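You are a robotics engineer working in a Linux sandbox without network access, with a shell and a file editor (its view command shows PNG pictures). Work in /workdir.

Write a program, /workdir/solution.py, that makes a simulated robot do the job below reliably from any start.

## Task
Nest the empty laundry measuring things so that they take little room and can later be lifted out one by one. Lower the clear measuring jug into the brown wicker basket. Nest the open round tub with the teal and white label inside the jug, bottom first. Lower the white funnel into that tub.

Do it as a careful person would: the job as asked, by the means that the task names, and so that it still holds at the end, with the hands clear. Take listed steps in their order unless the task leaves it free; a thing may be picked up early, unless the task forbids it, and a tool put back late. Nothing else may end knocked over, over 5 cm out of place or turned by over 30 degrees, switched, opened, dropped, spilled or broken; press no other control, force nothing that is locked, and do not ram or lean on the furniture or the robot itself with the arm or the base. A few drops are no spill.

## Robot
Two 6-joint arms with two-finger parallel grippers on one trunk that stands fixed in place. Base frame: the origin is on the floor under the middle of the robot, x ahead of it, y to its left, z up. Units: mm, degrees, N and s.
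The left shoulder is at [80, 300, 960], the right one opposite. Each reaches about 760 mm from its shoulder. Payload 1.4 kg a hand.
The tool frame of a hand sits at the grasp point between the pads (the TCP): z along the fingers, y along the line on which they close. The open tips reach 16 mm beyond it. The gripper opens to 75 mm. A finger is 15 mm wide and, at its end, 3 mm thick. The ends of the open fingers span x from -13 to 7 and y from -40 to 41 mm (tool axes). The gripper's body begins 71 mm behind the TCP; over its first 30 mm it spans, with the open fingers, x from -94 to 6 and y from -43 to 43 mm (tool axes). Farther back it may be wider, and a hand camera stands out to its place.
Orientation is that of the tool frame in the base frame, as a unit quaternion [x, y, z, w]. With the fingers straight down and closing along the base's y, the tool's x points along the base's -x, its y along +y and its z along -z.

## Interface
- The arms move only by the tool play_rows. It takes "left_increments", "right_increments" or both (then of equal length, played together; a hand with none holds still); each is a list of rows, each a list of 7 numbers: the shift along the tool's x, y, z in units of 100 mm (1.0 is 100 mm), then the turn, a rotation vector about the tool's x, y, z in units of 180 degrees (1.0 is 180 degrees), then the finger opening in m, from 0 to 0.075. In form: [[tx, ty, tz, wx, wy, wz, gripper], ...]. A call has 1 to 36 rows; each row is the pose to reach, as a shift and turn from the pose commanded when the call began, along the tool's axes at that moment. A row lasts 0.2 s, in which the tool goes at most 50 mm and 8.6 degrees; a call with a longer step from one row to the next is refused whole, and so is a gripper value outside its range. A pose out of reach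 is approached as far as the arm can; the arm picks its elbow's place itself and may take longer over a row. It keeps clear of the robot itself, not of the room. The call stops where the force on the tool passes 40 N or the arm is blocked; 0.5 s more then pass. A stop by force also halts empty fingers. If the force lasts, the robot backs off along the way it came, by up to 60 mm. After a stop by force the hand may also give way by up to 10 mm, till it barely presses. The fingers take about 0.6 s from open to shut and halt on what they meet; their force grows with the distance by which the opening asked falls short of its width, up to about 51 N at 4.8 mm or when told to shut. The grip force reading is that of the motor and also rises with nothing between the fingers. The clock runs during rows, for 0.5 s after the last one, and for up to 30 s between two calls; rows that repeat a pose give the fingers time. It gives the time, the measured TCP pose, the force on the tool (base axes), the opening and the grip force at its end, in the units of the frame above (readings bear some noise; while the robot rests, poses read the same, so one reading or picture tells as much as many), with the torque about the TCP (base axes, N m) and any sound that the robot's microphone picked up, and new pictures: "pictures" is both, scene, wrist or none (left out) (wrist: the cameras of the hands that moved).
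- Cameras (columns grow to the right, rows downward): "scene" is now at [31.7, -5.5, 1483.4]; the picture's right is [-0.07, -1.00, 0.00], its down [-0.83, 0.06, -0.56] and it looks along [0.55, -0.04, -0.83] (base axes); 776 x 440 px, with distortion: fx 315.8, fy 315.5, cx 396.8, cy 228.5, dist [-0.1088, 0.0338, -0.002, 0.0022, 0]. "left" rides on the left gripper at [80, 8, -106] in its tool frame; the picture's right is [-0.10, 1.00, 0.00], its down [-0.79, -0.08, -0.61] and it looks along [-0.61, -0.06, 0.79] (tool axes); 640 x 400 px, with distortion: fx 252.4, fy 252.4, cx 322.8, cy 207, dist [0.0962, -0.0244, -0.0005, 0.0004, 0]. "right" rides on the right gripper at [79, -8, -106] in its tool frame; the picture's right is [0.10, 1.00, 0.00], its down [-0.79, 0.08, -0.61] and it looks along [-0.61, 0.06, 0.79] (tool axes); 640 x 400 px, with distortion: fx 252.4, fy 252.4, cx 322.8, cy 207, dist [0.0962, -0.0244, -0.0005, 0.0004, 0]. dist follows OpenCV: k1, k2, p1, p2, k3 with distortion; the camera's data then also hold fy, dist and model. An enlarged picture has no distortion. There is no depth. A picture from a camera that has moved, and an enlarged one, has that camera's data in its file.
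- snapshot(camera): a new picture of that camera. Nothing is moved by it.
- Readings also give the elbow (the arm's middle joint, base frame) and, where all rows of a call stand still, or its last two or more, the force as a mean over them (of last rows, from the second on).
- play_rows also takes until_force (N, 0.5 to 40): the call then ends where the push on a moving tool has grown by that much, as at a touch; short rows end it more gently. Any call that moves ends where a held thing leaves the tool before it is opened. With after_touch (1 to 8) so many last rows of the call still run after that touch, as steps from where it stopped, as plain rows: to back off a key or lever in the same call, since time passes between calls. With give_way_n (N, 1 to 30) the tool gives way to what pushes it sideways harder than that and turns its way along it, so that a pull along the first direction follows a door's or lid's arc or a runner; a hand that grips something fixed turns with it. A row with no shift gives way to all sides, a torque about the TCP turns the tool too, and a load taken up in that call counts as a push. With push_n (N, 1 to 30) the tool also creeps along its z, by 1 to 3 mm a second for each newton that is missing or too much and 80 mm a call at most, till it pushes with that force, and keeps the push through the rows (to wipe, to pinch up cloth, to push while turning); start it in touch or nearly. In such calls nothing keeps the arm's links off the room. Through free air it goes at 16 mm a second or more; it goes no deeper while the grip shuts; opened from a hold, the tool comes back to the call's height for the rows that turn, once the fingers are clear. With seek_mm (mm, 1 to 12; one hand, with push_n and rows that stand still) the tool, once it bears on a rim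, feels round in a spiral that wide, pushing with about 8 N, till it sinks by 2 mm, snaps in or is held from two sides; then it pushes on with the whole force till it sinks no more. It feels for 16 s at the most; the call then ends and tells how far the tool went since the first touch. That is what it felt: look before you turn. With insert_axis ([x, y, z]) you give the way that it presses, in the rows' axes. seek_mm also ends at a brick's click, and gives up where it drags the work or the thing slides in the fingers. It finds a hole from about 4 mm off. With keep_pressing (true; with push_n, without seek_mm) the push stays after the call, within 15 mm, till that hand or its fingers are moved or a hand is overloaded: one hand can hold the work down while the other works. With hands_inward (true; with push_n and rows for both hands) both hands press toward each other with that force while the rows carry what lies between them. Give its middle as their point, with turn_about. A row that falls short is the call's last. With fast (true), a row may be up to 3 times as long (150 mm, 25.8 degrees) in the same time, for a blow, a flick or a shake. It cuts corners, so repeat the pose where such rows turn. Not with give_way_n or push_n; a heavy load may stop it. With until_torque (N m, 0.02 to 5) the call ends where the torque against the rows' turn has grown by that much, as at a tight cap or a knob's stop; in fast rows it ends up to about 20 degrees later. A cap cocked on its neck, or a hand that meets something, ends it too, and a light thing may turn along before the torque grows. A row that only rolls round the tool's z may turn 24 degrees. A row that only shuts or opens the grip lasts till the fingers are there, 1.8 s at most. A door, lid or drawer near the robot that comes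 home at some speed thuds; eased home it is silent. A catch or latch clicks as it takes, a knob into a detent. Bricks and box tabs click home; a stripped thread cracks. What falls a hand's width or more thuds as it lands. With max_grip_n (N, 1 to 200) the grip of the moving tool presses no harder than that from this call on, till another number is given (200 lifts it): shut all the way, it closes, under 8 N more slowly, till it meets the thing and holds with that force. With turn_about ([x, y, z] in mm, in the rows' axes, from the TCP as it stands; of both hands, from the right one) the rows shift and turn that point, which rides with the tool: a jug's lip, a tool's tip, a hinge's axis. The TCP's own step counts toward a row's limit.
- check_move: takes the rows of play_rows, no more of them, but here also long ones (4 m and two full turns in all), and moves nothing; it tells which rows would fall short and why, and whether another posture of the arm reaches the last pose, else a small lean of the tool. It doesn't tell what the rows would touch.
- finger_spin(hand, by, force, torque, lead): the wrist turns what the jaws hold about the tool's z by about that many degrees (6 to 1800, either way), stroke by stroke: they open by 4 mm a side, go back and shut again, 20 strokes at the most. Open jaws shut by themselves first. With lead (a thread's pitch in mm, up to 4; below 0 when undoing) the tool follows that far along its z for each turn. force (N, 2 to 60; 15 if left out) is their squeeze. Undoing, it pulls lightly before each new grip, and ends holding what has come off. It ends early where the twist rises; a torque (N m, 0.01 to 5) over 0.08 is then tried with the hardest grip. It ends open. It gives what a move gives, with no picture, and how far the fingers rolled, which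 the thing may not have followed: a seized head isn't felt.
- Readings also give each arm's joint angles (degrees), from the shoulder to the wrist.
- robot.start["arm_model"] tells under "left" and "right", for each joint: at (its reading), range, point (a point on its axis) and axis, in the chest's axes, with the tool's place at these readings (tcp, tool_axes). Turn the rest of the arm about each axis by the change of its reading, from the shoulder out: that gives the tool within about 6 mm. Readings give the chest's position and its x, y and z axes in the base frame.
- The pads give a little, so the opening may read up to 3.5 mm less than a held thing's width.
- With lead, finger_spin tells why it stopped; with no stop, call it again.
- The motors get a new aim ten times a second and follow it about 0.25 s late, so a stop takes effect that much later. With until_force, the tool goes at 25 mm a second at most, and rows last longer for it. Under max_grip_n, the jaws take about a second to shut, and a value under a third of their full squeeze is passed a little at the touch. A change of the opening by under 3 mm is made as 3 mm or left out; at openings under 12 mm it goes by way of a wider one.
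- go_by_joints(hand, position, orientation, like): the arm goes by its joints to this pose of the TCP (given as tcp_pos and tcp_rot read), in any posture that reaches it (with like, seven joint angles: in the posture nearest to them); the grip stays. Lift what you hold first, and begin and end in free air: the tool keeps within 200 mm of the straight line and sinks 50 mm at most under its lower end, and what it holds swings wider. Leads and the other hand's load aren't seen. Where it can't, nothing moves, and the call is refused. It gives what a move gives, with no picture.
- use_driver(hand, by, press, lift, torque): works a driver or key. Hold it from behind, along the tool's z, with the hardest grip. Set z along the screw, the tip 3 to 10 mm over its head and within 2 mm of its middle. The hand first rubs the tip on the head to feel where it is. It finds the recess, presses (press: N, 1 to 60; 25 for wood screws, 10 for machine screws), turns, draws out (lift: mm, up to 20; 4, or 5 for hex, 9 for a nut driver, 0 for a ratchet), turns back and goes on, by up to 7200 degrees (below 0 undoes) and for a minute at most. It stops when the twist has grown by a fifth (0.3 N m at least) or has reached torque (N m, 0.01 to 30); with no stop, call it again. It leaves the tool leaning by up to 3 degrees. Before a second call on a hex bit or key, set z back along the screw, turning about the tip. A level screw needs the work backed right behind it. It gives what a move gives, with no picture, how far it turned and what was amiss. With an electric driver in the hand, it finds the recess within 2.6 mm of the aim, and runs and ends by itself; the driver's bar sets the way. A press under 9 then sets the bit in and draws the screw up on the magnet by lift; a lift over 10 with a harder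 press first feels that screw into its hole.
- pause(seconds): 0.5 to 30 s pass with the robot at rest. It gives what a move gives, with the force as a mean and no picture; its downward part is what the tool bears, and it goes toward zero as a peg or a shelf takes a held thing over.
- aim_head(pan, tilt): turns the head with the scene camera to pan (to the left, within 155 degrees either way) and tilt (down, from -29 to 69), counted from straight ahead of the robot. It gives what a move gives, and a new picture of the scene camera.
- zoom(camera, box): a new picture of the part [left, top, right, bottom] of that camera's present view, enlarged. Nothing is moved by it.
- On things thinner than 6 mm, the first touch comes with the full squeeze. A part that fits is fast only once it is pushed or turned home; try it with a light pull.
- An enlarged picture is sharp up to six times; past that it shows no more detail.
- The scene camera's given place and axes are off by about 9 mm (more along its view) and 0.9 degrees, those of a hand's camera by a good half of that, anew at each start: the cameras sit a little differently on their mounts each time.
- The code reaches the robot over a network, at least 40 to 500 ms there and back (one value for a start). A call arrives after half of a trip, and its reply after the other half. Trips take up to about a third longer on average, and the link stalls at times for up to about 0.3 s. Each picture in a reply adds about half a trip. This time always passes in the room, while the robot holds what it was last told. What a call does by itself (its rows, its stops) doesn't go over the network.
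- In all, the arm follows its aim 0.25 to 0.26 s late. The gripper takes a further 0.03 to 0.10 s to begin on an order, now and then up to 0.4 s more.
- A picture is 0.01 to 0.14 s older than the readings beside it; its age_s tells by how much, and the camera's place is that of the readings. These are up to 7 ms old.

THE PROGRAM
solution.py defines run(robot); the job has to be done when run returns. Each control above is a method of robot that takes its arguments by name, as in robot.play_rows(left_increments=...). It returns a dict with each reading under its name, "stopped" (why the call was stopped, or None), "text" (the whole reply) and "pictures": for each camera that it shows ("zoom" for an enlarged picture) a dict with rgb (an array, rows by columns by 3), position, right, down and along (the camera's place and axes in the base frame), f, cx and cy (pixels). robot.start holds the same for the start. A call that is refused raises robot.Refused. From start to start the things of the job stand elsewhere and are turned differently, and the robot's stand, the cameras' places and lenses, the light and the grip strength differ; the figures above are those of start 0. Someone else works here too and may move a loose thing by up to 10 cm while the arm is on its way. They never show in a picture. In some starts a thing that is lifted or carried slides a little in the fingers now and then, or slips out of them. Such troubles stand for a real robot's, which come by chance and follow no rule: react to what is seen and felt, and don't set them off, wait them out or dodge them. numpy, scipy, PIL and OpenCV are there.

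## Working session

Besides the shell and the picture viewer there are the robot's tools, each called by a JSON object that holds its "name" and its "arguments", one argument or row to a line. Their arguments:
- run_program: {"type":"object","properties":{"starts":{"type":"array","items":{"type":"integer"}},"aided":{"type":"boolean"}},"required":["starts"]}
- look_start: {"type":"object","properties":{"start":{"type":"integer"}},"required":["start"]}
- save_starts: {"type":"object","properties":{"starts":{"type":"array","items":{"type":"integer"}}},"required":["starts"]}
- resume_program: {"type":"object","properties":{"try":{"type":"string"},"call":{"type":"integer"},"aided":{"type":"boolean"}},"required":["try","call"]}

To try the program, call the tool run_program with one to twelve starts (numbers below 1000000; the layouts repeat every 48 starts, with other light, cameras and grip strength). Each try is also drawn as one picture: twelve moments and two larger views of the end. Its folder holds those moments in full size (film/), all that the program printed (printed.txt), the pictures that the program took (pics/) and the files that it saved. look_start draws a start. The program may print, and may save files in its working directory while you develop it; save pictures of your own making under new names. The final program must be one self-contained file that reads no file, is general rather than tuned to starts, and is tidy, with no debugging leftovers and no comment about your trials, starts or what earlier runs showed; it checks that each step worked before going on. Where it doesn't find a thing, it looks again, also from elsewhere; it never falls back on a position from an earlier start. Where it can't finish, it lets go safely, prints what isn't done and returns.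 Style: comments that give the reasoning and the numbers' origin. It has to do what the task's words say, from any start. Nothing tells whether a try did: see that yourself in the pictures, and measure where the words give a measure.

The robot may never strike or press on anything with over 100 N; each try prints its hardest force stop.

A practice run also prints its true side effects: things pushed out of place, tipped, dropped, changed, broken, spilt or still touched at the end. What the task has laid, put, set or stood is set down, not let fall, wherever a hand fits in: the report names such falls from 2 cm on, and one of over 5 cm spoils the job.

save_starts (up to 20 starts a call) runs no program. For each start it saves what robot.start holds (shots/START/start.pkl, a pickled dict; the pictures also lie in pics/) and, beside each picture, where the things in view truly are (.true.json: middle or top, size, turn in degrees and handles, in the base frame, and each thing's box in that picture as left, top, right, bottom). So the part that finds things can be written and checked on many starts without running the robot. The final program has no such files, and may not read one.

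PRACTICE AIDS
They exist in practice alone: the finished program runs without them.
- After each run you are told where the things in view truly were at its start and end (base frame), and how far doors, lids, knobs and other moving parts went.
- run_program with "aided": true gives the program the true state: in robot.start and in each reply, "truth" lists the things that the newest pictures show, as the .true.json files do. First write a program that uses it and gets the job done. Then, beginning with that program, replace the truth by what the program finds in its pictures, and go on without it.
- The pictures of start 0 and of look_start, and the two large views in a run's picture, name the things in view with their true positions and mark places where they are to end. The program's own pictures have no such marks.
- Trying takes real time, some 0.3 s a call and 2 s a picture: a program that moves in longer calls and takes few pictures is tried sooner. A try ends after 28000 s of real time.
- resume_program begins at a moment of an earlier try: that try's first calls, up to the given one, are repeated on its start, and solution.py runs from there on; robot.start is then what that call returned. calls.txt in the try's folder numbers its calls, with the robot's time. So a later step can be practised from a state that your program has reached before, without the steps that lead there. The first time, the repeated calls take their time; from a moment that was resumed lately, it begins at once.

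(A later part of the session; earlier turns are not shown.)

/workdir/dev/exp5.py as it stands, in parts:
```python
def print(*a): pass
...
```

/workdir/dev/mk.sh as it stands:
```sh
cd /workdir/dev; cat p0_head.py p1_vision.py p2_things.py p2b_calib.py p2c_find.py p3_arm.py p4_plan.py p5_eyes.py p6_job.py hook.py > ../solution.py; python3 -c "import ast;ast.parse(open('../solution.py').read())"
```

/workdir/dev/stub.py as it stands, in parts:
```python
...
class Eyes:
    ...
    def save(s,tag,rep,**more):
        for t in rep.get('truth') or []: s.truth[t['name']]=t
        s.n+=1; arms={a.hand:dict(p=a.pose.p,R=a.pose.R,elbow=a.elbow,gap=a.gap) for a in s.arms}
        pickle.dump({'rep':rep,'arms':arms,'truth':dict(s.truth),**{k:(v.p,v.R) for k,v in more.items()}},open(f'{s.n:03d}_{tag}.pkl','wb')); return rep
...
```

View /workdir/runs/037_start36/film.png

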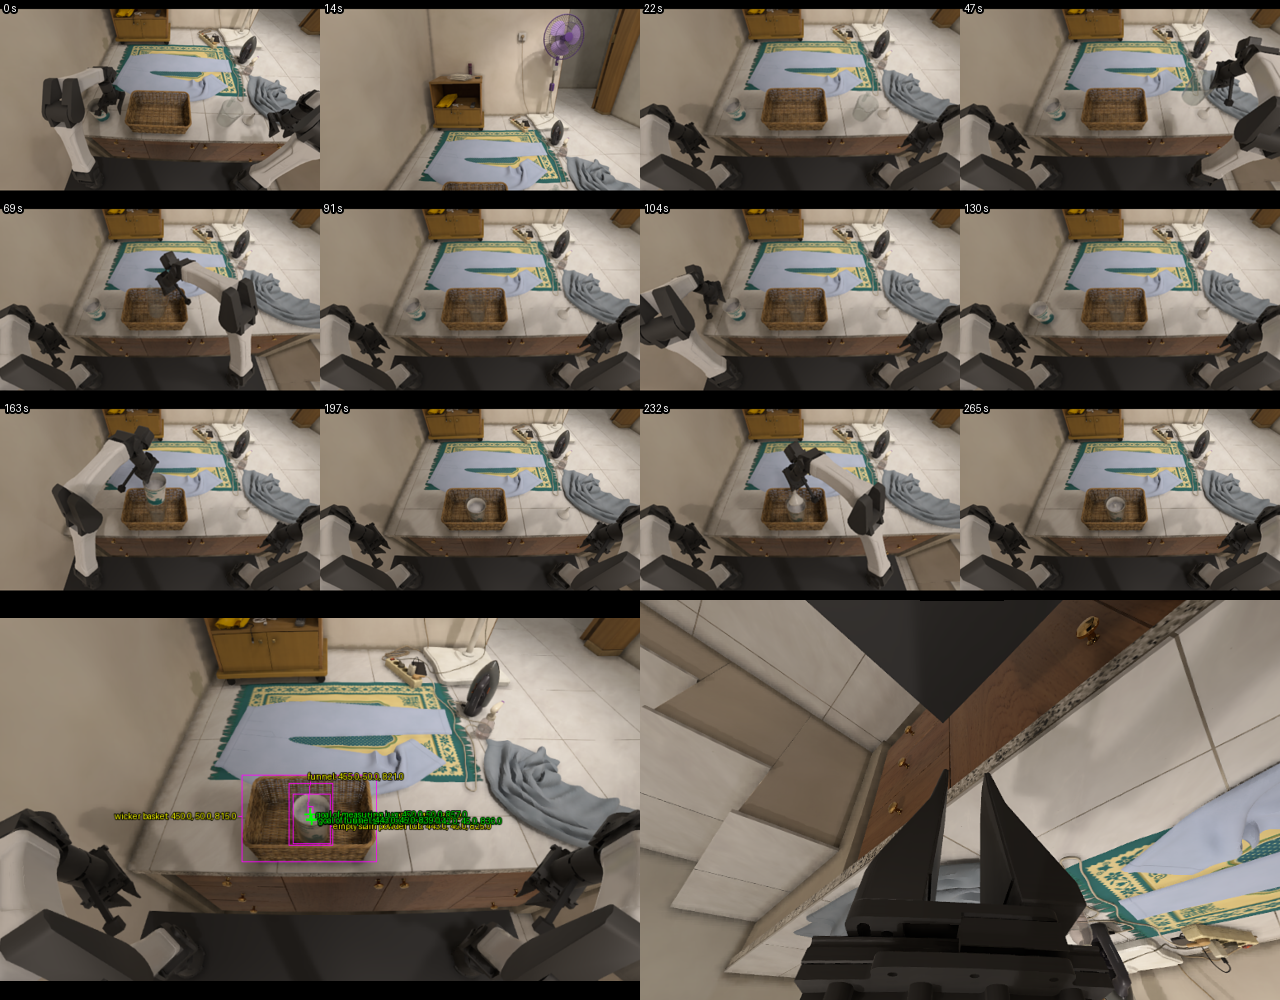

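{"name": "run_program", "arguments": {
  "starts": [40,41,42,43,44,45,46,47]
}}

```text
start 40: the program ran to its end; ended at 232 s after 177 calls; force stops 0; side effects: none; picture: runs/038_start40/film.png
truly, at the start (base frame, mm): measuring jug middle [500.0, -245.0, 822.0], turned -90.0 degrees; wicker basket middle [478.0, 47.0, 815.0], turned -93.0 degrees; empty stain powder tub middle [553.0, 431.0, 813.0], turned 49.0 degrees; funnel middle [554.0, -436.0, 792.0], turned -44.0 degrees; top left built-in cupboard drawer middle [559.0, 413.0, 556.0], slid to 0.0 (shut 0.0, open 353.0)
truly, at the end (base frame, mm): measuring jug middle [470.0, 21.0, 830.0], turned -121.0 degrees; wicker basket middle [478.0, 47.0, 815.0], turned -93.0 degrees; empty stain powder tub middle [478.0, 33.0, 825.0], turned -3.0 degrees; funnel middle [491.0, 36.0, 821.0], turned 8.0 degrees
truly, parts that move: top left built-in cupboard drawer slides from 0 (shut) to 353 (open) mm: 0 at the start, 0 to 0 on the way, 0 at the end; work light rocker turns from -7 (shut) to 7 (open) degrees: 7 at the start, 7 to 7 on the way, 7 at the end; top right built-in cupboard drawer slides from 0 (shut) to 353 (open) mm: 0 at the start, 0 to 0 on the way, 0 at the end

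start 41: the program ran to its end; ended at 222 s after 176 calls; force stops 0; side effects: none; picture: runs/038_start41/film.png
truly, at the start (base frame, mm): measuring jug middle [473.0, -277.0, 822.0], turned -73.0 degrees; wicker basket middle [470.0, 61.0, 815.0], turned -86.0 degrees; empty stain powder tub middle [460.0, 350.0, 813.0], turned 46.0 degrees; funnel middle [557.0, -470.0, 792.0], turned -161.0 degrees; top left built-in cupboard drawer middle [559.0, 363.0, 556.0], slid to 0.0 (shut 0.0, open 353.0)
truly, at the end (base frame, mm): measuring jug middle [474.0, 16.0, 830.0], turned -40.0 degrees; wicker basket middle [470.0, 61.0, 815.0], turned -86.0 degrees; empty stain powder tub middle [464.0, 26.0, 825.0], turned 4.0 degrees; funnel middle [459.0, 15.0, 820.0], turned -110.0 degrees
truly, parts that move: top left built-in cupboard drawer slides from 0 (shut) to 353 (open) mm: 0 at the start, 0 to 0 on the way, 0 at the end; work light rocker turns from -7 (shut) to 7 (open) degrees: 7 at the start, 7 to 7 on the way, 7 at the end; top right built-in cupboard drawer slides from 0 (shut) to 353 (open) mm: 0 at the start, 0 to 0 on the way, 0 at the end

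start 42: the program ran to its end; ended at 263 s after 189 calls; force stops 0; side effects: none; picture: runs/038_start42/film.png
truly, at the start (base frame, mm): measuring jug middle [492.0, -183.0, 822.0], turned 178.0 degrees; wicker basket middle [431.0, 99.0, 815.0], turned -93.0 degrees; empty stain powder tub middle [516.0, 371.0, 813.0], turned -172.0 degrees; funnel middle [440.0, -426.0, 792.0], turned 152.0 degrees; top left built-in cupboard drawer middle [509.0, 413.0, 556.0], slid to 0.0 (shut 0.0, open 353.0)
truly, at the end (base frame, mm): measuring jug middle [411.0, 50.0, 830.0], turned -132.0 degrees; wicker basket middle [431.0, 99.0, 815.0], turned -93.0 degrees; empty stain powder tub middle [421.0, 62.0, 825.0], turned 146.0 degrees; funnel middle [416.0, 50.0, 821.0], turned -111.0 degrees
truly, parts that move: top left built-in cupboard drawer slides from 0 (shut) to 353 (open) mm: 0 at the start, 0 to 0 on the way, 0 at the end; work light rocker turns from -7 (shut) to 7 (open) degrees: 7 at the start, 7 to 7 on the way, 7 at the end; top right built-in cupboard drawer slides from 0 (shut) to 353 (open) mm: 0 at the start, 0 to 0 on the way, 0 at the end
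Looking again: the funnel is no longer where it was seen.

start 43: the program ran to its end; ended at 287 s after 178 calls; force stops 0; side effects: none; picture: runs/038_start43/film.png
truly, at the start (base frame, mm): measuring jug middle [478.0, -260.0, 822.0], turned 176.0 degrees; wicker basket middle [500.0, 100.0, 815.0], turned -90.0 degrees; empty stain powder tub middle [474.0, 483.0, 813.0], turned 24.0 degrees; funnel middle [554.0, -447.0, 792.0], turned -144.0 degrees; top left built-in cupboard drawer middle [559.0, 413.0, 556.0], slid to 0.0 (shut 0.0, open 353.0)
truly, at the end (base frame, mm): measuring jug middle [490.0, 66.0, 830.0], turned -136.0 degrees; wicker basket middle [500.0, 100.0, 815.0], turned -90.0 degrees; empty stain powder tub middle [501.0, 76.0, 825.0], turned -21.0 degrees; funnel middle [515.0, 74.0, 821.0], turned -38.0 degrees
truly, parts that move: top left built-in cupboard drawer slides from 0 (shut) to 353 (open) mm: 0 at the start, 0 to 0 on the way, 0 at the end; work light rocker turns from -7 (shut) to 7 (open) degrees: 7 at the start, 7 to 7 on the way, 7 at the end; top right built-in cupboard drawer slides from 0 (shut) to 353 (open) mm: 0 at the start, 0 to 0 on the way, 0 at the end

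start 44: the program ran to its end; ended at 233 s after 186 calls; force stops 0; side effects: none; picture: runs/038_start44/film.png
truly, at the start (base frame, mm): measuring jug middle [533.0, -334.0, 822.0], turned 88.0 degrees; wicker basket middle [509.0, 4.0, 815.0], turned -91.0 degrees; empty stain powder tub middle [529.0, 381.0, 813.0], turned -166.0 degrees; funnel middle [473.0, -514.0, 792.0], turned -62.0 degrees; top left built-in cupboard drawer middle [609.0, 363.0, 556.0], slid to 0.0 (shut 0.0, open 353.0)
truly, at the end (base frame, mm): measuring jug middle [505.0, 1.0, 830.0], turned 137.0 degrees; wicker basket middle [509.0, 4.0, 815.0], turned -91.0 degrees; empty stain powder tub middle [517.0, -8.0, 825.0], turned 161.0 degrees; funnel middle [531.0, -7.0, 821.0], turned -6.0 degrees
truly, parts that move: top left built-in cupboard drawer slides from 0 (shut) to 353 (open) mm: 0 at the start, 0 to 0 on the way, 0 at the end; work light rocker turns from -7 (shut) to 7 (open) degrees: 7 at the start, 7 to 7 on the way, 7 at the end; top right built-in cupboard drawer slides from 0 (shut) to 353 (open) mm: 0 at the start, 0 to 0 on the way, 0 at the end

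start 45: the program ran to its end; ended at 273 s after 174 calls; force stops 0; side effects: none; picture: runs/038_start45/film.png
truly, at the start (base frame, mm): measuring jug middle [505.0, -208.0, 822.0], turned 49.0 degrees; wicker basket middle [550.0, 100.0, 815.0], turned -90.0 degrees; empty stain powder tub middle [495.0, 379.0, 813.0], turned -26.0 degrees; funnel middle [557.0, -419.0, 792.0], turned 39.0 degrees; top left built-in cupboard drawer middle [609.0, 413.0, 556.0], slid to 0.0 (shut 0.0, open 353.0)
truly, at the end (base frame, mm): measuring jug middle [552.0, 64.0, 830.0], turned 59.0 degrees; wicker basket middle [550.0, 100.0, 815.0], turned -90.0 degrees; empty stain powder tub middle [544.0, 51.0, 825.0], turned -57.0 degrees; funnel middle [556.0, 49.0, 821.0], turned 13.0 degrees
truly, parts that move: top left built-in cupboard drawer slides from 0 (shut) to 353 (open) mm: 0 at the start, 0 to 0 on the way, 0 at the end; work light rocker turns from -7 (shut) to 7 (open) degrees: 7 at the start, 7 to 7 on the way, 7 at the end; lower floor light rocker turns from -7 (shut) to 7 (open) degrees: 7 at the start, 7 to 7 on the way, 7 at the end; top right built-in cupboard drawer slides from 0 (shut) to 353 (open) mm: 0 at the start, 0 to 0 on the way, 0 at the end

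start 46: the program ran to its end; ended at 318 s after 224 calls; force stops 0; side effects: none; picture: runs/038_start46/film.png
truly, at the start (base frame, mm): measuring jug middle [467.0, -264.0, 822.0], turned 74.0 degrees; wicker basket middle [418.0, 118.0, 815.0], turned 86.0 degrees; empty stain powder tub middle [375.0, 449.0, 813.0], turned 59.0 degrees; funnel middle [510.0, -466.0, 792.0], turned 135.0 degrees; top left built-in cupboard drawer middle [509.0, 363.0, 556.0], slid to 0.0 (shut 0.0, open 353.0)
truly, at the end (base frame, mm): measuring jug middle [402.0, 94.0, 830.0], turned 72.0 degrees; wicker basket middle [418.0, 118.0, 815.0], turned 86.0 degrees; empty stain powder tub middle [398.0, 81.0, 825.0], turned 4.0 degrees; funnel middle [395.0, 68.0, 821.0], turned -96.0 degrees
truly, parts that move: top left built-in cupboard drawer slides from 0 (shut) to 353 (open) mm: 0 at the start, 0 to 0 on the way, 0 at the end; work light rocker turns from -7 (shut) to 7 (open) degrees: 7 at the start, 7 to 7 on the way, 7 at the end; top right built-in cupboard drawer slides from 0 (shut) to 353 (open) mm: 0 at the start, 0 to 0 on the way, 0 at the end
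Looking again: the jug is no longer where it was seen.

start 47: the program ran to its end; ended at 265 s after 178 calls; force stops 0; side effects: none; picture: runs/038_start47/film.png
truly, at the start (base frame, mm): measuring jug middle [496.0, -280.0, 822.0], turned -73.0 degrees; wicker basket middle [475.0, 59.0, 815.0], turned -84.0 degrees; empty stain powder tub middle [504.0, 477.0, 813.0], turned 86.0 degrees; funnel middle [541.0, -463.0, 792.0], turned -91.0 degrees; top left built-in cupboard drawer middle [559.0, 413.0, 556.0], slid to 0.0 (shut 0.0, open 353.0); grey trousers middle [594.0, -843.0, 764.0], its own corners (two of the hem, then the upper outer ends) [[372.0, -1110.0, 752.0], [568.0, -1272.0, 756.0], [804.0, -902.0, 756.0], [932.0, -626.0, 757.0]], the middle of its top edge [884.0, -795.0, 752.0], 54% lying open
truly, at the end (base frame, mm): measuring jug middle [476.0, 10.0, 830.0], turned -23.0 degrees; wicker basket middle [475.0, 59.0, 815.0], turned -84.0 degrees; empty stain powder tub middle [464.0, 16.0, 825.0], turned 34.0 degrees; funnel middle [476.0, 19.0, 821.0], turned 3.0 degrees
truly, parts that move: top left built-in cupboard drawer slides from 0 (shut) to 353 (open) mm: 0 at the start, 0 to 0 on the way, 0 at the end; work light rocker turns from -7 (shut) to 7 (open) degrees: 7 at the start, 7 to 7 on the way, 7 at the end; top right built-in cupboard drawer slides from 0 (shut) to 353 (open) mm: 0 at the start, 0 to 0 on the way, 0 at the end
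```

```bash
cd /workdir/runs; ls 038_start46/pics | tail -4; python3 - <<'E'
import glob
from PIL import Image, ImageDraw
ds=sorted(glob.glob('03[78]_start*'))
ims=[]
for d in ds:
    z=sorted(glob.glob(d+'/pics/*zoom*.png'))
    if not z: print('none',d); continue
    im=Image.open(z[-1]).convert('RGB'); im.thumbnail((320,320)); ImageDraw.Draw(im).text((4,4),d[4:],fill=(255,0,0)); ims.append(im)
w,h=320,max(i.height for i in ims)
M=Image.new('RGB',(w*5,h*4))
for k,i in enumerate(ims): M.paste(i,(k%5*w,k//5*h))
M.save('/tmp/ends.png'); print(M.size)
E
cat 03[78]_start*/printed.txt; cut -c1-70 038_start46/calls.txt | grep -vn play_rows | tr '\n' ';' | cut -c1-2500; cmp ../solution.py 038_start46/solution.py && echo same
```

```text
255_scene.json
255_scene.png
256_zoom.json
256_zoom.png
(1600, 732)
Looking again: the tub is no longer where it was seen.
Looking again: the tub has slipped out of the fingers.
Looking again: the jug is no longer where it was seen.
Looking again: the funnel is no longer where it was seen.
Looking again: the jug is no longer where it was seen.
5:5 10.5 s aim_head;6:6 12.5 s aim_head;7:7 14.2 s aim_head;8:8 15.8 s aim_head;9:9 17.2 s aim_head;10:10 18.4 s zoom;11:11 19.1 s zoom;12:12 19.4 s zoom;13:13 22.6 s zoom;14:14 24.6 s zoom;15:15 27.5 s zoom;19:19 36.0 s zoom;22:22 43.1 s aim_head;23:23 44.4 s zoom;24:24 45.2 s zoom;25:25 45.4 s zoom;26:26 48.4 s zoom;27:27 50.5 s zoom;28:28 52.9 s zoom;32:32 61.5 s zoom;47:47 81.4 s zoom;80:80 122.0 s aim_head;81:81 123.5 s zoom;82:82 124.3 s zoom;83:83 124.5 s zoom;84:84 127.8 s zoom;85:85 129.9 s zoom;90:90 137.2 s zoom;106:106 159.9 s zoom;107:107 160.7 s zoom;132:132 194.9 s aim_head;133:133 196.4 s zoom;136:136 202.6 s zoom;137:137 203.7 s zoom;168:168 237.5 s zoom;171:171 244.2 s aim_head;172:172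 245.6 s zoom;173:173 246.6 s zoom;174:174 246.8 s zoom;175:175 248.8 s zoom;179:179 255.7 s zoom;192:192 277.1 s zoom;193:193 277.5 s zoom;223:223 316.7 s aim_head;224:224 317.8 s zoom;
same
```

View /tmp/ends.png

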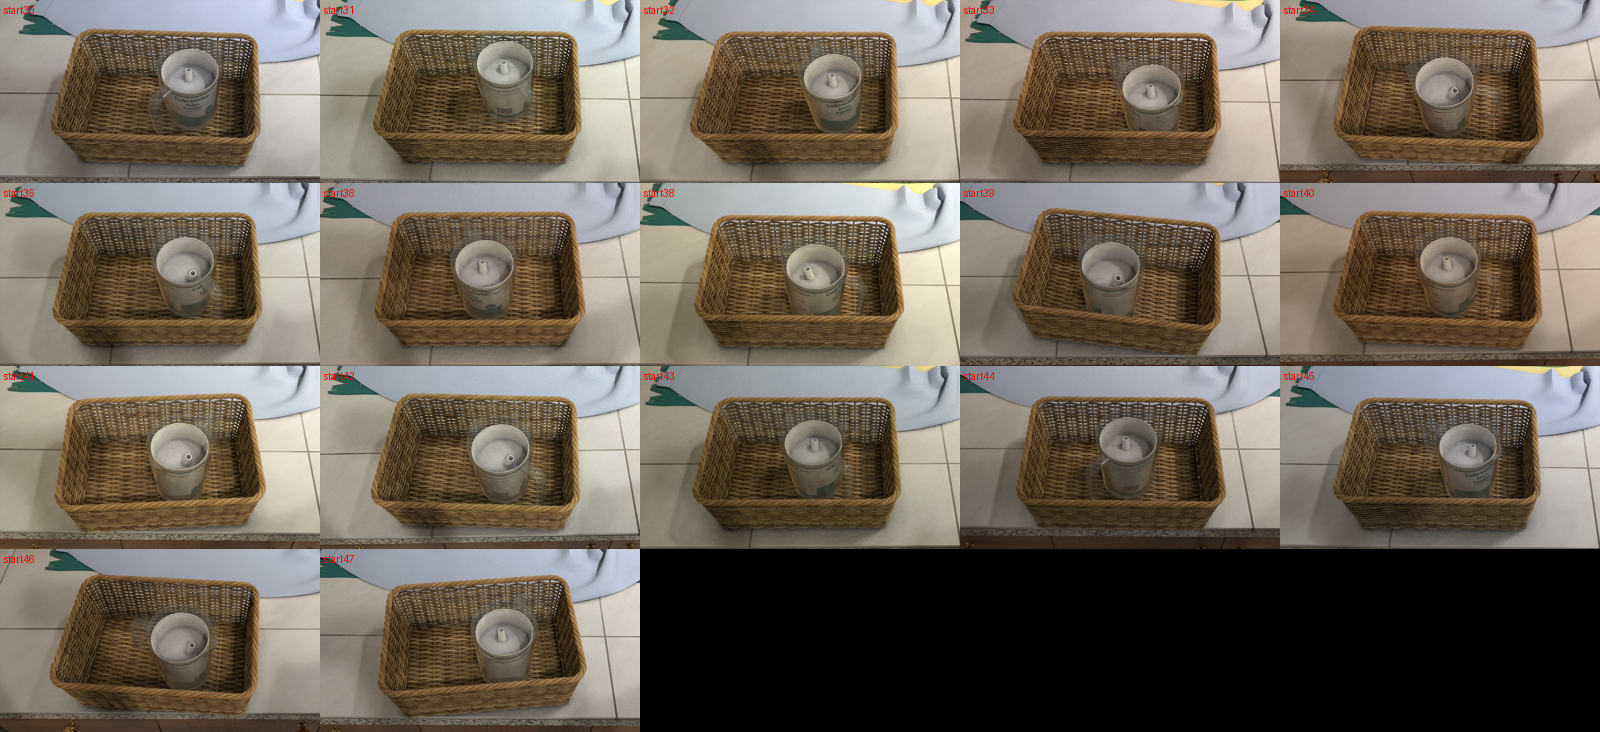

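View /workdir/runs/038_start46/film.png

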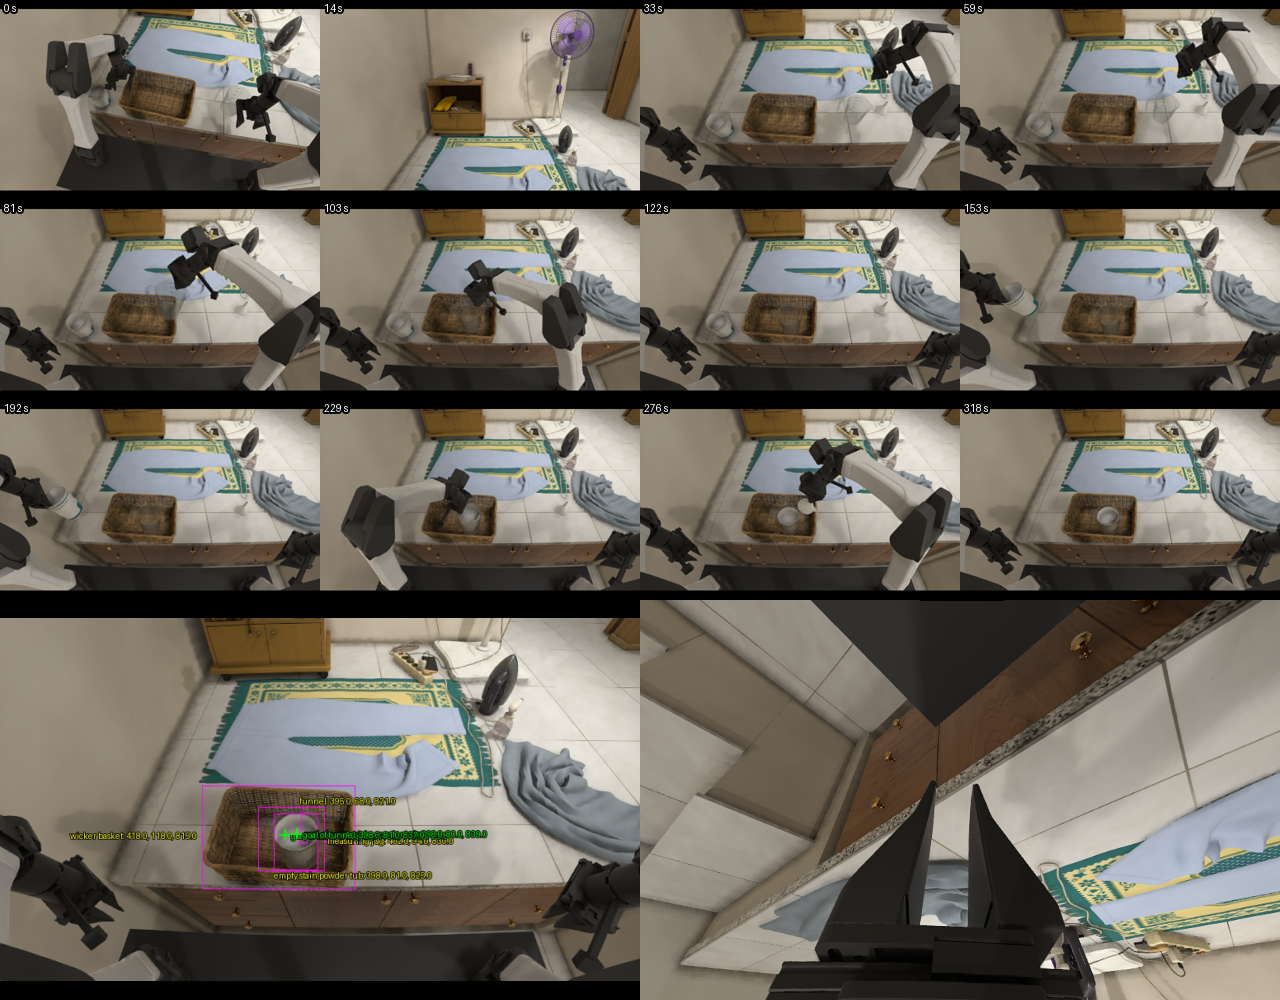

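{"name": "run_program", "arguments": {
  "starts": [70001,123457,250004,333338,404040,512347,600013,718283,802702,865431,931415,987654]
}}

```text
start 70001: the program ran to its end; ended at 232 s after 181 calls; force stops 0; side effects: none; picture: runs/039_start70001/film.png
truly, at the start (base frame, mm): measuring jug middle [566.0, -317.0, 822.0], turned 156.0 degrees; wicker basket middle [534.0, -1.0, 815.0], turned -97.0 degrees; empty stain powder tub middle [609.0, 363.0, 813.0], turned 118.0 degrees; funnel middle [444.0, -540.0, 792.0], turned 2.0 degrees; top left built-in cupboard drawer middle [609.0, 313.0, 556.0], slid to 0.0 (shut 0.0, open 353.0)
truly, at the end (base frame, mm): measuring jug middle [510.0, -11.0, 830.0], turned -144.0 degrees; wicker basket middle [534.0, -1.0, 815.0], turned -97.0 degrees; empty stain powder tub middle [523.0, -3.0, 825.0], turned 64.0 degrees; funnel middle [534.0, 2.0, 820.0], turned 21.0 degrees
truly, parts that move: top left built-in cupboard drawer slides from 0 (shut) to 353 (open) mm: 0 at the start, 0 to 0 on the way, 0 at the end; work light rocker turns from -7 (shut) to 7 (open) degrees: 7 at the start, 7 to 7 on the way, 7 at the end; lower floor light rocker turns from -7 (shut) to 7 (open) degrees: 7 at the start, 7 to 7 on the way, 7 at the end; right built-in cupboard door turns from 0 (shut) to 108 (open) degrees: 0 at the start, 0 to 0 on the way, 0 at the end

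start 123457: the program ran to its end; ended at 263 s after 182 calls; force stops 0; side effects: none; picture: runs/039_start123457/film.png
truly, at the start (base frame, mm): measuring jug middle [496.0, -316.0, 822.0], turned -84.0 degrees; wicker basket middle [500.0, 50.0, 815.0], turned -90.0 degrees; empty stain powder tub middle [572.0, 372.0, 813.0], turned 179.0 degrees; funnel middle [518.0, -516.0, 792.0], turned 79.0 degrees; top left built-in cupboard drawer middle [559.0, 363.0, 556.0], slid to 0.0 (shut 0.0, open 353.0)
truly, at the end (base frame, mm): measuring jug middle [493.0, -7.0, 830.0], turned -30.0 degrees; wicker basket middle [500.0, 50.0, 815.0], turned -90.0 degrees; empty stain powder tub middle [480.0, 2.0, 825.0], turned 132.0 degrees; funnel middle [488.0, 12.0, 821.0], turned 69.0 degrees
truly, parts that move: top left built-in cupboard drawer slides from 0 (shut) to 353 (open) mm: 0 at the start, 0 to 0 on the way, 0 at the end; work light rocker turns from -7 (shut) to 7 (open) degrees: 7 at the start, 7 to 7 on the way, 7 at the end; lower floor light rocker turns from -7 (shut) to 7 (open) degrees: 7 at the start, 7 to 7 on the way, 7 at the end; top right built-in cupboard drawer slides from 0 (shut) to 353 (open) mm: 0 at the start, 0 to 0 on the way, 0 at the end
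Looking again: the jug is no longer where it was seen.

start 250004: the program ran to its end; ended at 288 s after 206 calls; force stops 0; side effects: none; picture: runs/039_start250004/film.png
truly, at the start (base frame, mm): measuring jug middle [495.0, -275.0, 822.0], turned -16.0 degrees; wicker basket middle [550.0, 0.0, 815.0], turned -90.0 degrees; empty stain powder tub middle [524.0, 316.0, 813.0], turned -148.0 degrees; funnel middle [509.0, -462.0, 792.0], turned 140.0 degrees; top left built-in cupboard drawer middle [609.0, 313.0, 556.0], slid to 0.0 (shut 0.0, open 353.0)
truly, at the end (base frame, mm): measuring jug middle [536.0, -7.0, 830.0], turned 15.0 degrees; wicker basket middle [550.0, 0.0, 815.0], turned -90.0 degrees; empty stain powder tub middle [522.0, -11.0, 825.0], turned 170.0 degrees; funnel middle [513.0, -20.0, 821.0], turned -137.0 degrees
truly, parts that move: top left built-in cupboard drawer slides from 0 (shut) to 353 (open) mm: 0 at the start, 0 to 0 on the way, 0 at the end; work light rocker turns from -7 (shut) to 7 (open) degrees: 7 at the start, 7 to 7 on the way, 7 at the end; lower floor light rocker turns from -7 (shut) to 7 (open) degrees: 7 at the start, 7 to 7 on the way, 7 at the end
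Looking again: the tub has slipped out of the fingers.

start 333338: the program ran to its end; ended at 335 s after 218 calls; force stops 0; side effects: none; picture: runs/039_start333338/film.png
truly, at the start (base frame, mm): measuring jug middle [529.0, -228.0, 822.0], turned -84.0 degrees; wicker basket middle [535.0, 93.0, 815.0], turned -85.0 degrees; empty stain powder tub middle [621.0, 362.0, 813.0], turned -97.0 degrees; funnel middle [594.0, -417.0, 792.0], turned 49.0 degrees
truly, at the end (base frame, mm): measuring jug middle [543.0, 30.0, 830.0], turned -23.0 degrees; wicker basket middle [535.0, 93.0, 815.0], turned -85.0 degrees; empty stain powder tub middle [531.0, 35.0, 825.0], turned -158.0 degrees; funnel middle [542.0, 40.0, 820.0], turned 25.0 degrees
truly, parts that move: work light rocker turns from -7 (shut) to 7 (open) degrees: 7 at the start, 7 to 7 on the way, 7 at the end; top left built-in cupboard drawer slides from 0 (shut) to 353 (open) mm: 0 at the start, 0 to 0 on the way, 0 at the end; top right built-in cupboard drawer slides from 0 (shut) to 353 (open) mm: 0 at the start, 0 to 0 on the way, 0 at the end
Looking again: the tub has slipped out of the fingers.
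Looking again: the tub is no longer where it was seen.

start 404040: the program ran to its end; ended at 307 s after 185 calls; force stops 0; side effects: none; picture: runs/039_start404040/film.png
truly, at the start (base frame, mm): measuring jug middle [467.0, -259.0, 822.0], turned -39.0 degrees; wicker basket middle [460.0, 91.0, 815.0], turned -89.0 degrees; empty stain powder tub middle [443.0, 435.0, 813.0], turned -146.0 degrees; funnel middle [463.0, -489.0, 792.0], turned -84.0 degrees; top left built-in cupboard drawer middle [559.0, 413.0, 556.0], slid to 0.0 (shut 0.0, open 353.0)
truly, at the end (base frame, mm): measuring jug middle [475.0, 63.0, 830.0], turned 23.0 degrees; wicker basket middle [460.0, 91.0, 815.0], turned -89.0 degrees; empty stain powder tub middle [463.0, 58.0, 825.0], turned 155.0 degrees; funnel middle [476.0, 61.0, 821.0], turned 6.0 degrees
truly, parts that move: top left built-in cupboard drawer slides from 0 (shut) to 353 (open) mm: 0 at the start, 0 to 0 on the way, 0 at the end; work light rocker turns from -7 (shut) to 7 (open) degrees: 7 at the start, 7 to 7 on the way, 7 at the end; lower floor light rocker turns from -7 (shut) to 7 (open) degrees: 7 at the start, 7 to 7 on the way, 7 at the end; top right built-in cupboard drawer slides from 0 (shut) to 353 (open) mm: 0 at the start, 0 to 0 on the way, 0 at the end
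Looking again: the jug is no longer where it was seen.

start 512347: the program ran to its end; ended at 302 s after 177 calls; force stops 0; side effects: none; picture: runs/039_start512347/film.png
truly, at the start (base frame, mm): measuring jug middle [478.0, -260.0, 822.0], turned 176.0 degrees; wicker basket middle [500.0, 100.0, 815.0], turned -90.0 degrees; empty stain powder tub middle [474.0, 483.0, 813.0], turned 24.0 degrees; funnel middle [554.0, -447.0, 792.0], turned -144.0 degrees; top left built-in cupboard drawer middle [559.0, 413.0, 556.0], slid to 0.0 (shut 0.0, open 353.0)
truly, at the end (base frame, mm): measuring jug middle [490.0, 59.0, 830.0], turned -127.0 degrees; wicker basket middle [500.0, 100.0, 815.0], turned -90.0 degrees; empty stain powder tub middle [499.0, 72.0, 825.0], turned -15.0 degrees; funnel middle [511.0, 65.0, 821.0], turned -48.0 degrees
truly, parts that move: top left built-in cupboard drawer slides from 0 (shut) to 353 (open) mm: 0 at the start, 0 to 0 on the way, 0 at the end; work light rocker turns from -7 (shut) to 7 (open) degrees: 7 at the start, 7 to 7 on the way, 7 at the end; top right built-in cupboard drawer slides from 0 (shut) to 353 (open) mm: 0 at the start, 0 to 0 on the way, 0 at the end

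start 600013: the program ran to its end; ended at 289 s after 180 calls; force stops 0; side effects: none; picture: runs/039_start600013/film.png
truly, at the start (base frame, mm): measuring jug middle [590.0, -210.0, 822.0], turned -82.0 degrees; wicker basket middle [550.0, 100.0, 815.0], turned -90.0 degrees; empty stain powder tub middle [616.0, 514.0, 813.0], turned -162.0 degrees; funnel middle [450.0, -460.0, 792.0], turned 55.0 degrees; top left built-in cupboard drawer middle [609.0, 413.0, 556.0], slid to 0.0 (shut 0.0, open 353.0)
truly, at the end (base frame, mm): measuring jug middle [537.0, 47.0, 830.0], turned 11.0 degrees; wicker basket middle [550.0, 100.0, 815.0], turned -90.0 degrees; empty stain powder tub middle [522.0, 44.0, 825.0], turned 119.0 degrees; funnel middle [534.0, 50.0, 821.0], turned 44.0 degrees
truly, parts that move: top left built-in cupboard drawer slides from 0 (shut) to 353 (open) mm: 0 at the start, 0 to 0 on the way, 0 at the end; work light rocker turns from -7 (shut) to 7 (open) degrees: 7 at the start, 7 to 7 on the way, 7 at the end; lower floor light rocker turns from -7 (shut) to 7 (open) degrees: 7 at the start, 7 to 7 on the way, 7 at the end; top right built-in cupboard drawer slides from 0 (shut) to 353 (open) mm: 0 at the start, 0 to 0 on the way, 0 at the end

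start 718283: the program ran to its end; ended at 247 s after 177 calls; force stops 0; side effects: none; picture: runs/039_start718283/film.png
truly, at the start (base frame, mm): measuring jug middle [433.0, -188.0, 822.0], turned 63.0 degrees; wicker basket middle [500.0, 150.0, 815.0], turned -90.0 degrees; empty stain powder tub middle [414.0, 546.0, 813.0], turned 139.0 degrees; funnel middle [550.0, -391.0, 792.0], turned 72.0 degrees; top left built-in cupboard drawer middle [559.0, 463.0, 556.0], slid to 0.0 (shut 0.0, open 353.0)
truly, at the end (base frame, mm): measuring jug middle [490.0, 97.0, 830.0], turned 73.0 degrees; wicker basket middle [500.0, 150.0, 815.0], turned -90.0 degrees; empty stain powder tub middle [487.0, 84.0, 825.0], turned 77.0 degrees; funnel middle [496.0, 92.0, 820.0], turned 54.0 degrees
truly, parts that move: top left built-in cupboard drawer slides from 0 (shut) to 353 (open) mm: 0 at the start, 0 to 0 on the way, 0 at the end; work light rocker turns from -7 (shut) to 7 (open) degrees: 7 at the start, 7 to 7 on the way, 7 at the end; top right built-in cupboard drawer slides from 0 (shut) to 353 (open) mm: 0 at the start, 0 to 0 on the way, 0 at the end

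start 802702: the program ran to its end; ended at 347 s after 259 calls; force stops 0; side effects: none; picture: runs/039_start802702/film.png
truly, at the start (base frame, mm): measuring jug middle [467.0, -264.0, 822.0], turned 74.0 degrees; wicker basket middle [418.0, 118.0, 815.0], turned 86.0 degrees; empty stain powder tub middle [375.0, 449.0, 813.0], turned 59.0 degrees; funnel middle [510.0, -466.0, 792.0], turned 135.0 degrees; top left built-in cupboard drawer middle [509.0, 363.0, 556.0], slid to 0.0 (shut 0.0, open 353.0)
truly, at the end (base frame, mm): measuring jug middle [409.0, 92.0, 830.0], turned 68.0 degrees; wicker basket middle [418.0, 118.0, 815.0], turned 86.0 degrees; empty stain powder tub middle [403.0, 78.0, 825.0], turned 2.0 degrees; funnel middle [401.0, 66.0, 820.0], turned -90.0 degrees
truly, parts that move: top left built-in cupboard drawer slides from 0 (shut) to 353 (open) mm: 0 at the start, 0 to 0 on the way, 0 at the end; work light rocker turns from -7 (shut) to 7 (open) degrees: 7 at the start, 7 to 7 on the way, 7 at the end; top right built-in cupboard drawer slides from 0 (shut) to 353 (open) mm: 0 at the start, 0 to 0 on the way, 0 at the end
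Looking again: the jug is no longer where it was seen.

start 865431: the program ran to its end; ended at 285 s after 190 calls; force stops 0; side effects: none; picture: runs/039_start865431/film.png
truly, at the start (base frame, mm): measuring jug middle [536.0, -311.0, 822.0], turned -14.0 degrees; wicker basket middle [531.0, -23.0, 815.0], turned -98.0 degrees; empty stain powder tub middle [456.0, 324.0, 813.0], turned 85.0 degrees; funnel middle [474.0, -577.0, 792.0], turned 88.0 degrees; top left built-in cupboard drawer middle [609.0, 313.0, 556.0], slid to 0.0 (shut 0.0, open 353.0)
truly, at the end (base frame, mm): measuring jug middle [526.0, -7.0, 830.0], turned 34.0 degrees; wicker basket middle [531.0, -23.0, 815.0], turned -98.0 degrees; empty stain powder tub middle [513.0, -16.0, 825.0], turned 56.0 degrees; funnel middle [502.0, -23.0, 821.0], turned -157.0 degrees
truly, parts that move: top left built-in cupboard drawer slides from 0 (shut) to 353 (open) mm: 0 at the start, 0 to 0 on the way, 0 at the end; work light rocker turns from -7 (shut) to 7 (open) degrees: 7 at the start, 7 to 7 on the way, 7 at the end; lower floor light rocker turns from -7 (shut) to 7 (open) degrees: 7 at the start, 7 to 7 on the way, 7 at the end; top right built-in cupboard drawer slides from 0 (shut) to 353 (open) mm: 0 at the start, 0 to 0 on the way, 0 at the end
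Looking again: the jug is no longer where it was seen.

start 931415: the program ran to its end; ended at 282 s after 182 calls; force stops 0; side effects: none; picture: runs/039_start931415/film.png
truly, at the start (base frame, mm): measuring jug middle [484.0, -279.0, 822.0], turned 28.0 degrees; wicker basket middle [500.0, 50.0, 815.0], turned -90.0 degrees; empty stain powder tub middle [506.0, 316.0, 813.0], turned 54.0 degrees; funnel middle [576.0, -480.0, 792.0], turned 95.0 degrees; top left built-in cupboard drawer middle [559.0, 363.0, 556.0], slid to 0.0 (shut 0.0, open 353.0)
truly, at the end (base frame, mm): measuring jug middle [490.0, 22.0, 830.0], turned 43.0 degrees; wicker basket middle [500.0, 50.0, 815.0], turned -90.0 degrees; empty stain powder tub middle [478.0, 12.0, 825.0], turned 25.0 degrees; funnel middle [478.0, 25.0, 821.0], turned 105.0 degrees
truly, parts that move: top left built-in cupboard drawer slides from 0 (shut) to 353 (open) mm: 0 at the start, 0 to 0 on the way, 0 at the end; work light rocker turns from -7 (shut) to 7 (open) degrees: 7 at the start, 7 to 7 on the way, 7 at the end; top right built-in cupboard drawer slides from 0 (shut) to 353 (open) mm: 0 at the start, 0 to 0 on the way, 0 at the end

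start 987654: the program ran to its end; ended at 221 s after 175 calls; force stops 0; side effects: none; picture: runs/039_start987654/film.png
truly, at the start (base frame, mm): measuring jug middle [437.0, -197.0, 822.0], turned -74.0 degrees; wicker basket middle [450.0, 100.0, 815.0], turned -90.0 degrees; empty stain powder tub middle [474.0, 394.0, 813.0], turned -109.0 degrees; funnel middle [491.0, -407.0, 792.0], turned -105.0 degrees; top left built-in cupboard drawer middle [509.0, 413.0, 556.0], slid to 0.0 (shut 0.0, open 353.0)
truly, at the end (base frame, mm): measuring jug middle [427.0, 60.0, 830.0], turned -111.0 degrees; wicker basket middle [450.0, 100.0, 815.0], turned -90.0 degrees; empty stain powder tub middle [433.0, 73.0, 825.0], turned -151.0 degrees; funnel middle [445.0, 78.0, 821.0], turned 15.0 degrees
truly, parts that move: top left built-in cupboard drawer slides from 0 (shut) to 353 (open) mm: 0 at the start, 0 to 0 on the way, 0 at the end; work light rocker turns from -7 (shut) to 7 (open) degrees: 7 at the start, 7 to 7 on the way, 7 at the end
```

```bash
cd /workdir/dev; cp ../solution.py final_039.py; for d in ../runs/03[789]_*; do echo -n "${d##*start}:$(( $(grep -c aim_head $d/calls.txt) - 8 - $(grep -c 'Looking again' $d/printed.txt) )) "; done 2>/dev/null; sh mk.sh
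```

```text
30:0 31:0 32:0 33:0 34:0 35:0 36:0 38:0 39:0 40:0 41:0 42:0 43:0 44:0 45:0 46:1 47:0 123457:0 250004:0 333338:0 404040:0 512347:0 600013:0 70001:0 718283:0 802702:2 865431:0 931415:0 987654:0 
```

{"name": "run_program", "arguments": {
  "starts": [802702,46],
  "aided": true
}}

```text
start 802702: the program ran to its end; ended at 347 s after 265 calls; force stops 0; side effects: none; picture: runs/040_start802702/film.png
truly, at the start (base frame, mm): measuring jug middle [467.0, -264.0, 822.0], turned 74.0 degrees; wicker basket middle [418.0, 118.0, 815.0], turned 86.0 degrees; empty stain powder tub middle [375.0, 449.0, 813.0], turned 59.0 degrees; funnel middle [510.0, -466.0, 792.0], turned 135.0 degrees; top left built-in cupboard drawer middle [509.0, 363.0, 556.0], slid to 0.0 (shut 0.0, open 353.0)
truly, at the end (base frame, mm): measuring jug middle [407.0, 90.0, 830.0], turned 68.0 degrees; wicker basket middle [418.0, 118.0, 815.0], turned 86.0 degrees; empty stain powder tub middle [402.0, 75.0, 825.0], turned 2.0 degrees; funnel middle [401.0, 63.0, 820.0], turned -88.0 degrees
truly, parts that move: top left built-in cupboard drawer slides from 0 (shut) to 353 (open) mm: 0 at the start, 0 to 0 on the way, 0 at the end; work light rocker turns from -7 (shut) to 7 (open) degrees: 7 at the start, 7 to 7 on the way, 7 at the end; top right built-in cupboard drawer slides from 0 (shut) to 353 (open) mm: 0 at the start, 0 to 0 on the way, 0 at the end
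Looking again: the jug is no longer where it was seen.

start 46: the program ran to its end; ended at 283 s after 199 calls; force stops 0; side effects: none; picture: runs/040_start46/film.png
truly, at the start (base frame, mm): measuring jug middle [467.0, -264.0, 822.0], turned 74.0 degrees; wicker basket middle [418.0, 118.0, 815.0], turned 86.0 degrees; empty stain powder tub middle [375.0, 449.0, 813.0], turned 59.0 degrees; funnel middle [510.0, -466.0, 792.0], turned 135.0 degrees; top left built-in cupboard drawer middle [509.0, 363.0, 556.0], slid to 0.0 (shut 0.0, open 353.0)
truly, at the end (base frame, mm): measuring jug middle [403.0, 96.0, 830.0], turned 61.0 degrees; wicker basket middle [418.0, 118.0, 815.0], turned 86.0 degrees; empty stain powder tub middle [396.0, 81.0, 825.0], turned -5.0 degrees; funnel middle [395.0, 68.0, 821.0], turned -86.0 degrees
truly, parts that move: top left built-in cupboard drawer slides from 0 (shut) to 353 (open) mm: 0 at the start, 0 to 0 on the way, 0 at the end; work light rocker turns from -7 (shut) to 7 (open) degrees: 7 at the start, 7 to 7 on the way, 7 at the end; top right built-in cupboard drawer slides from 0 (shut) to 353 (open) mm: 0 at the start, 0 to 0 on the way, 0 at the end
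Looking again: the jug is no longer where it was seen.
```

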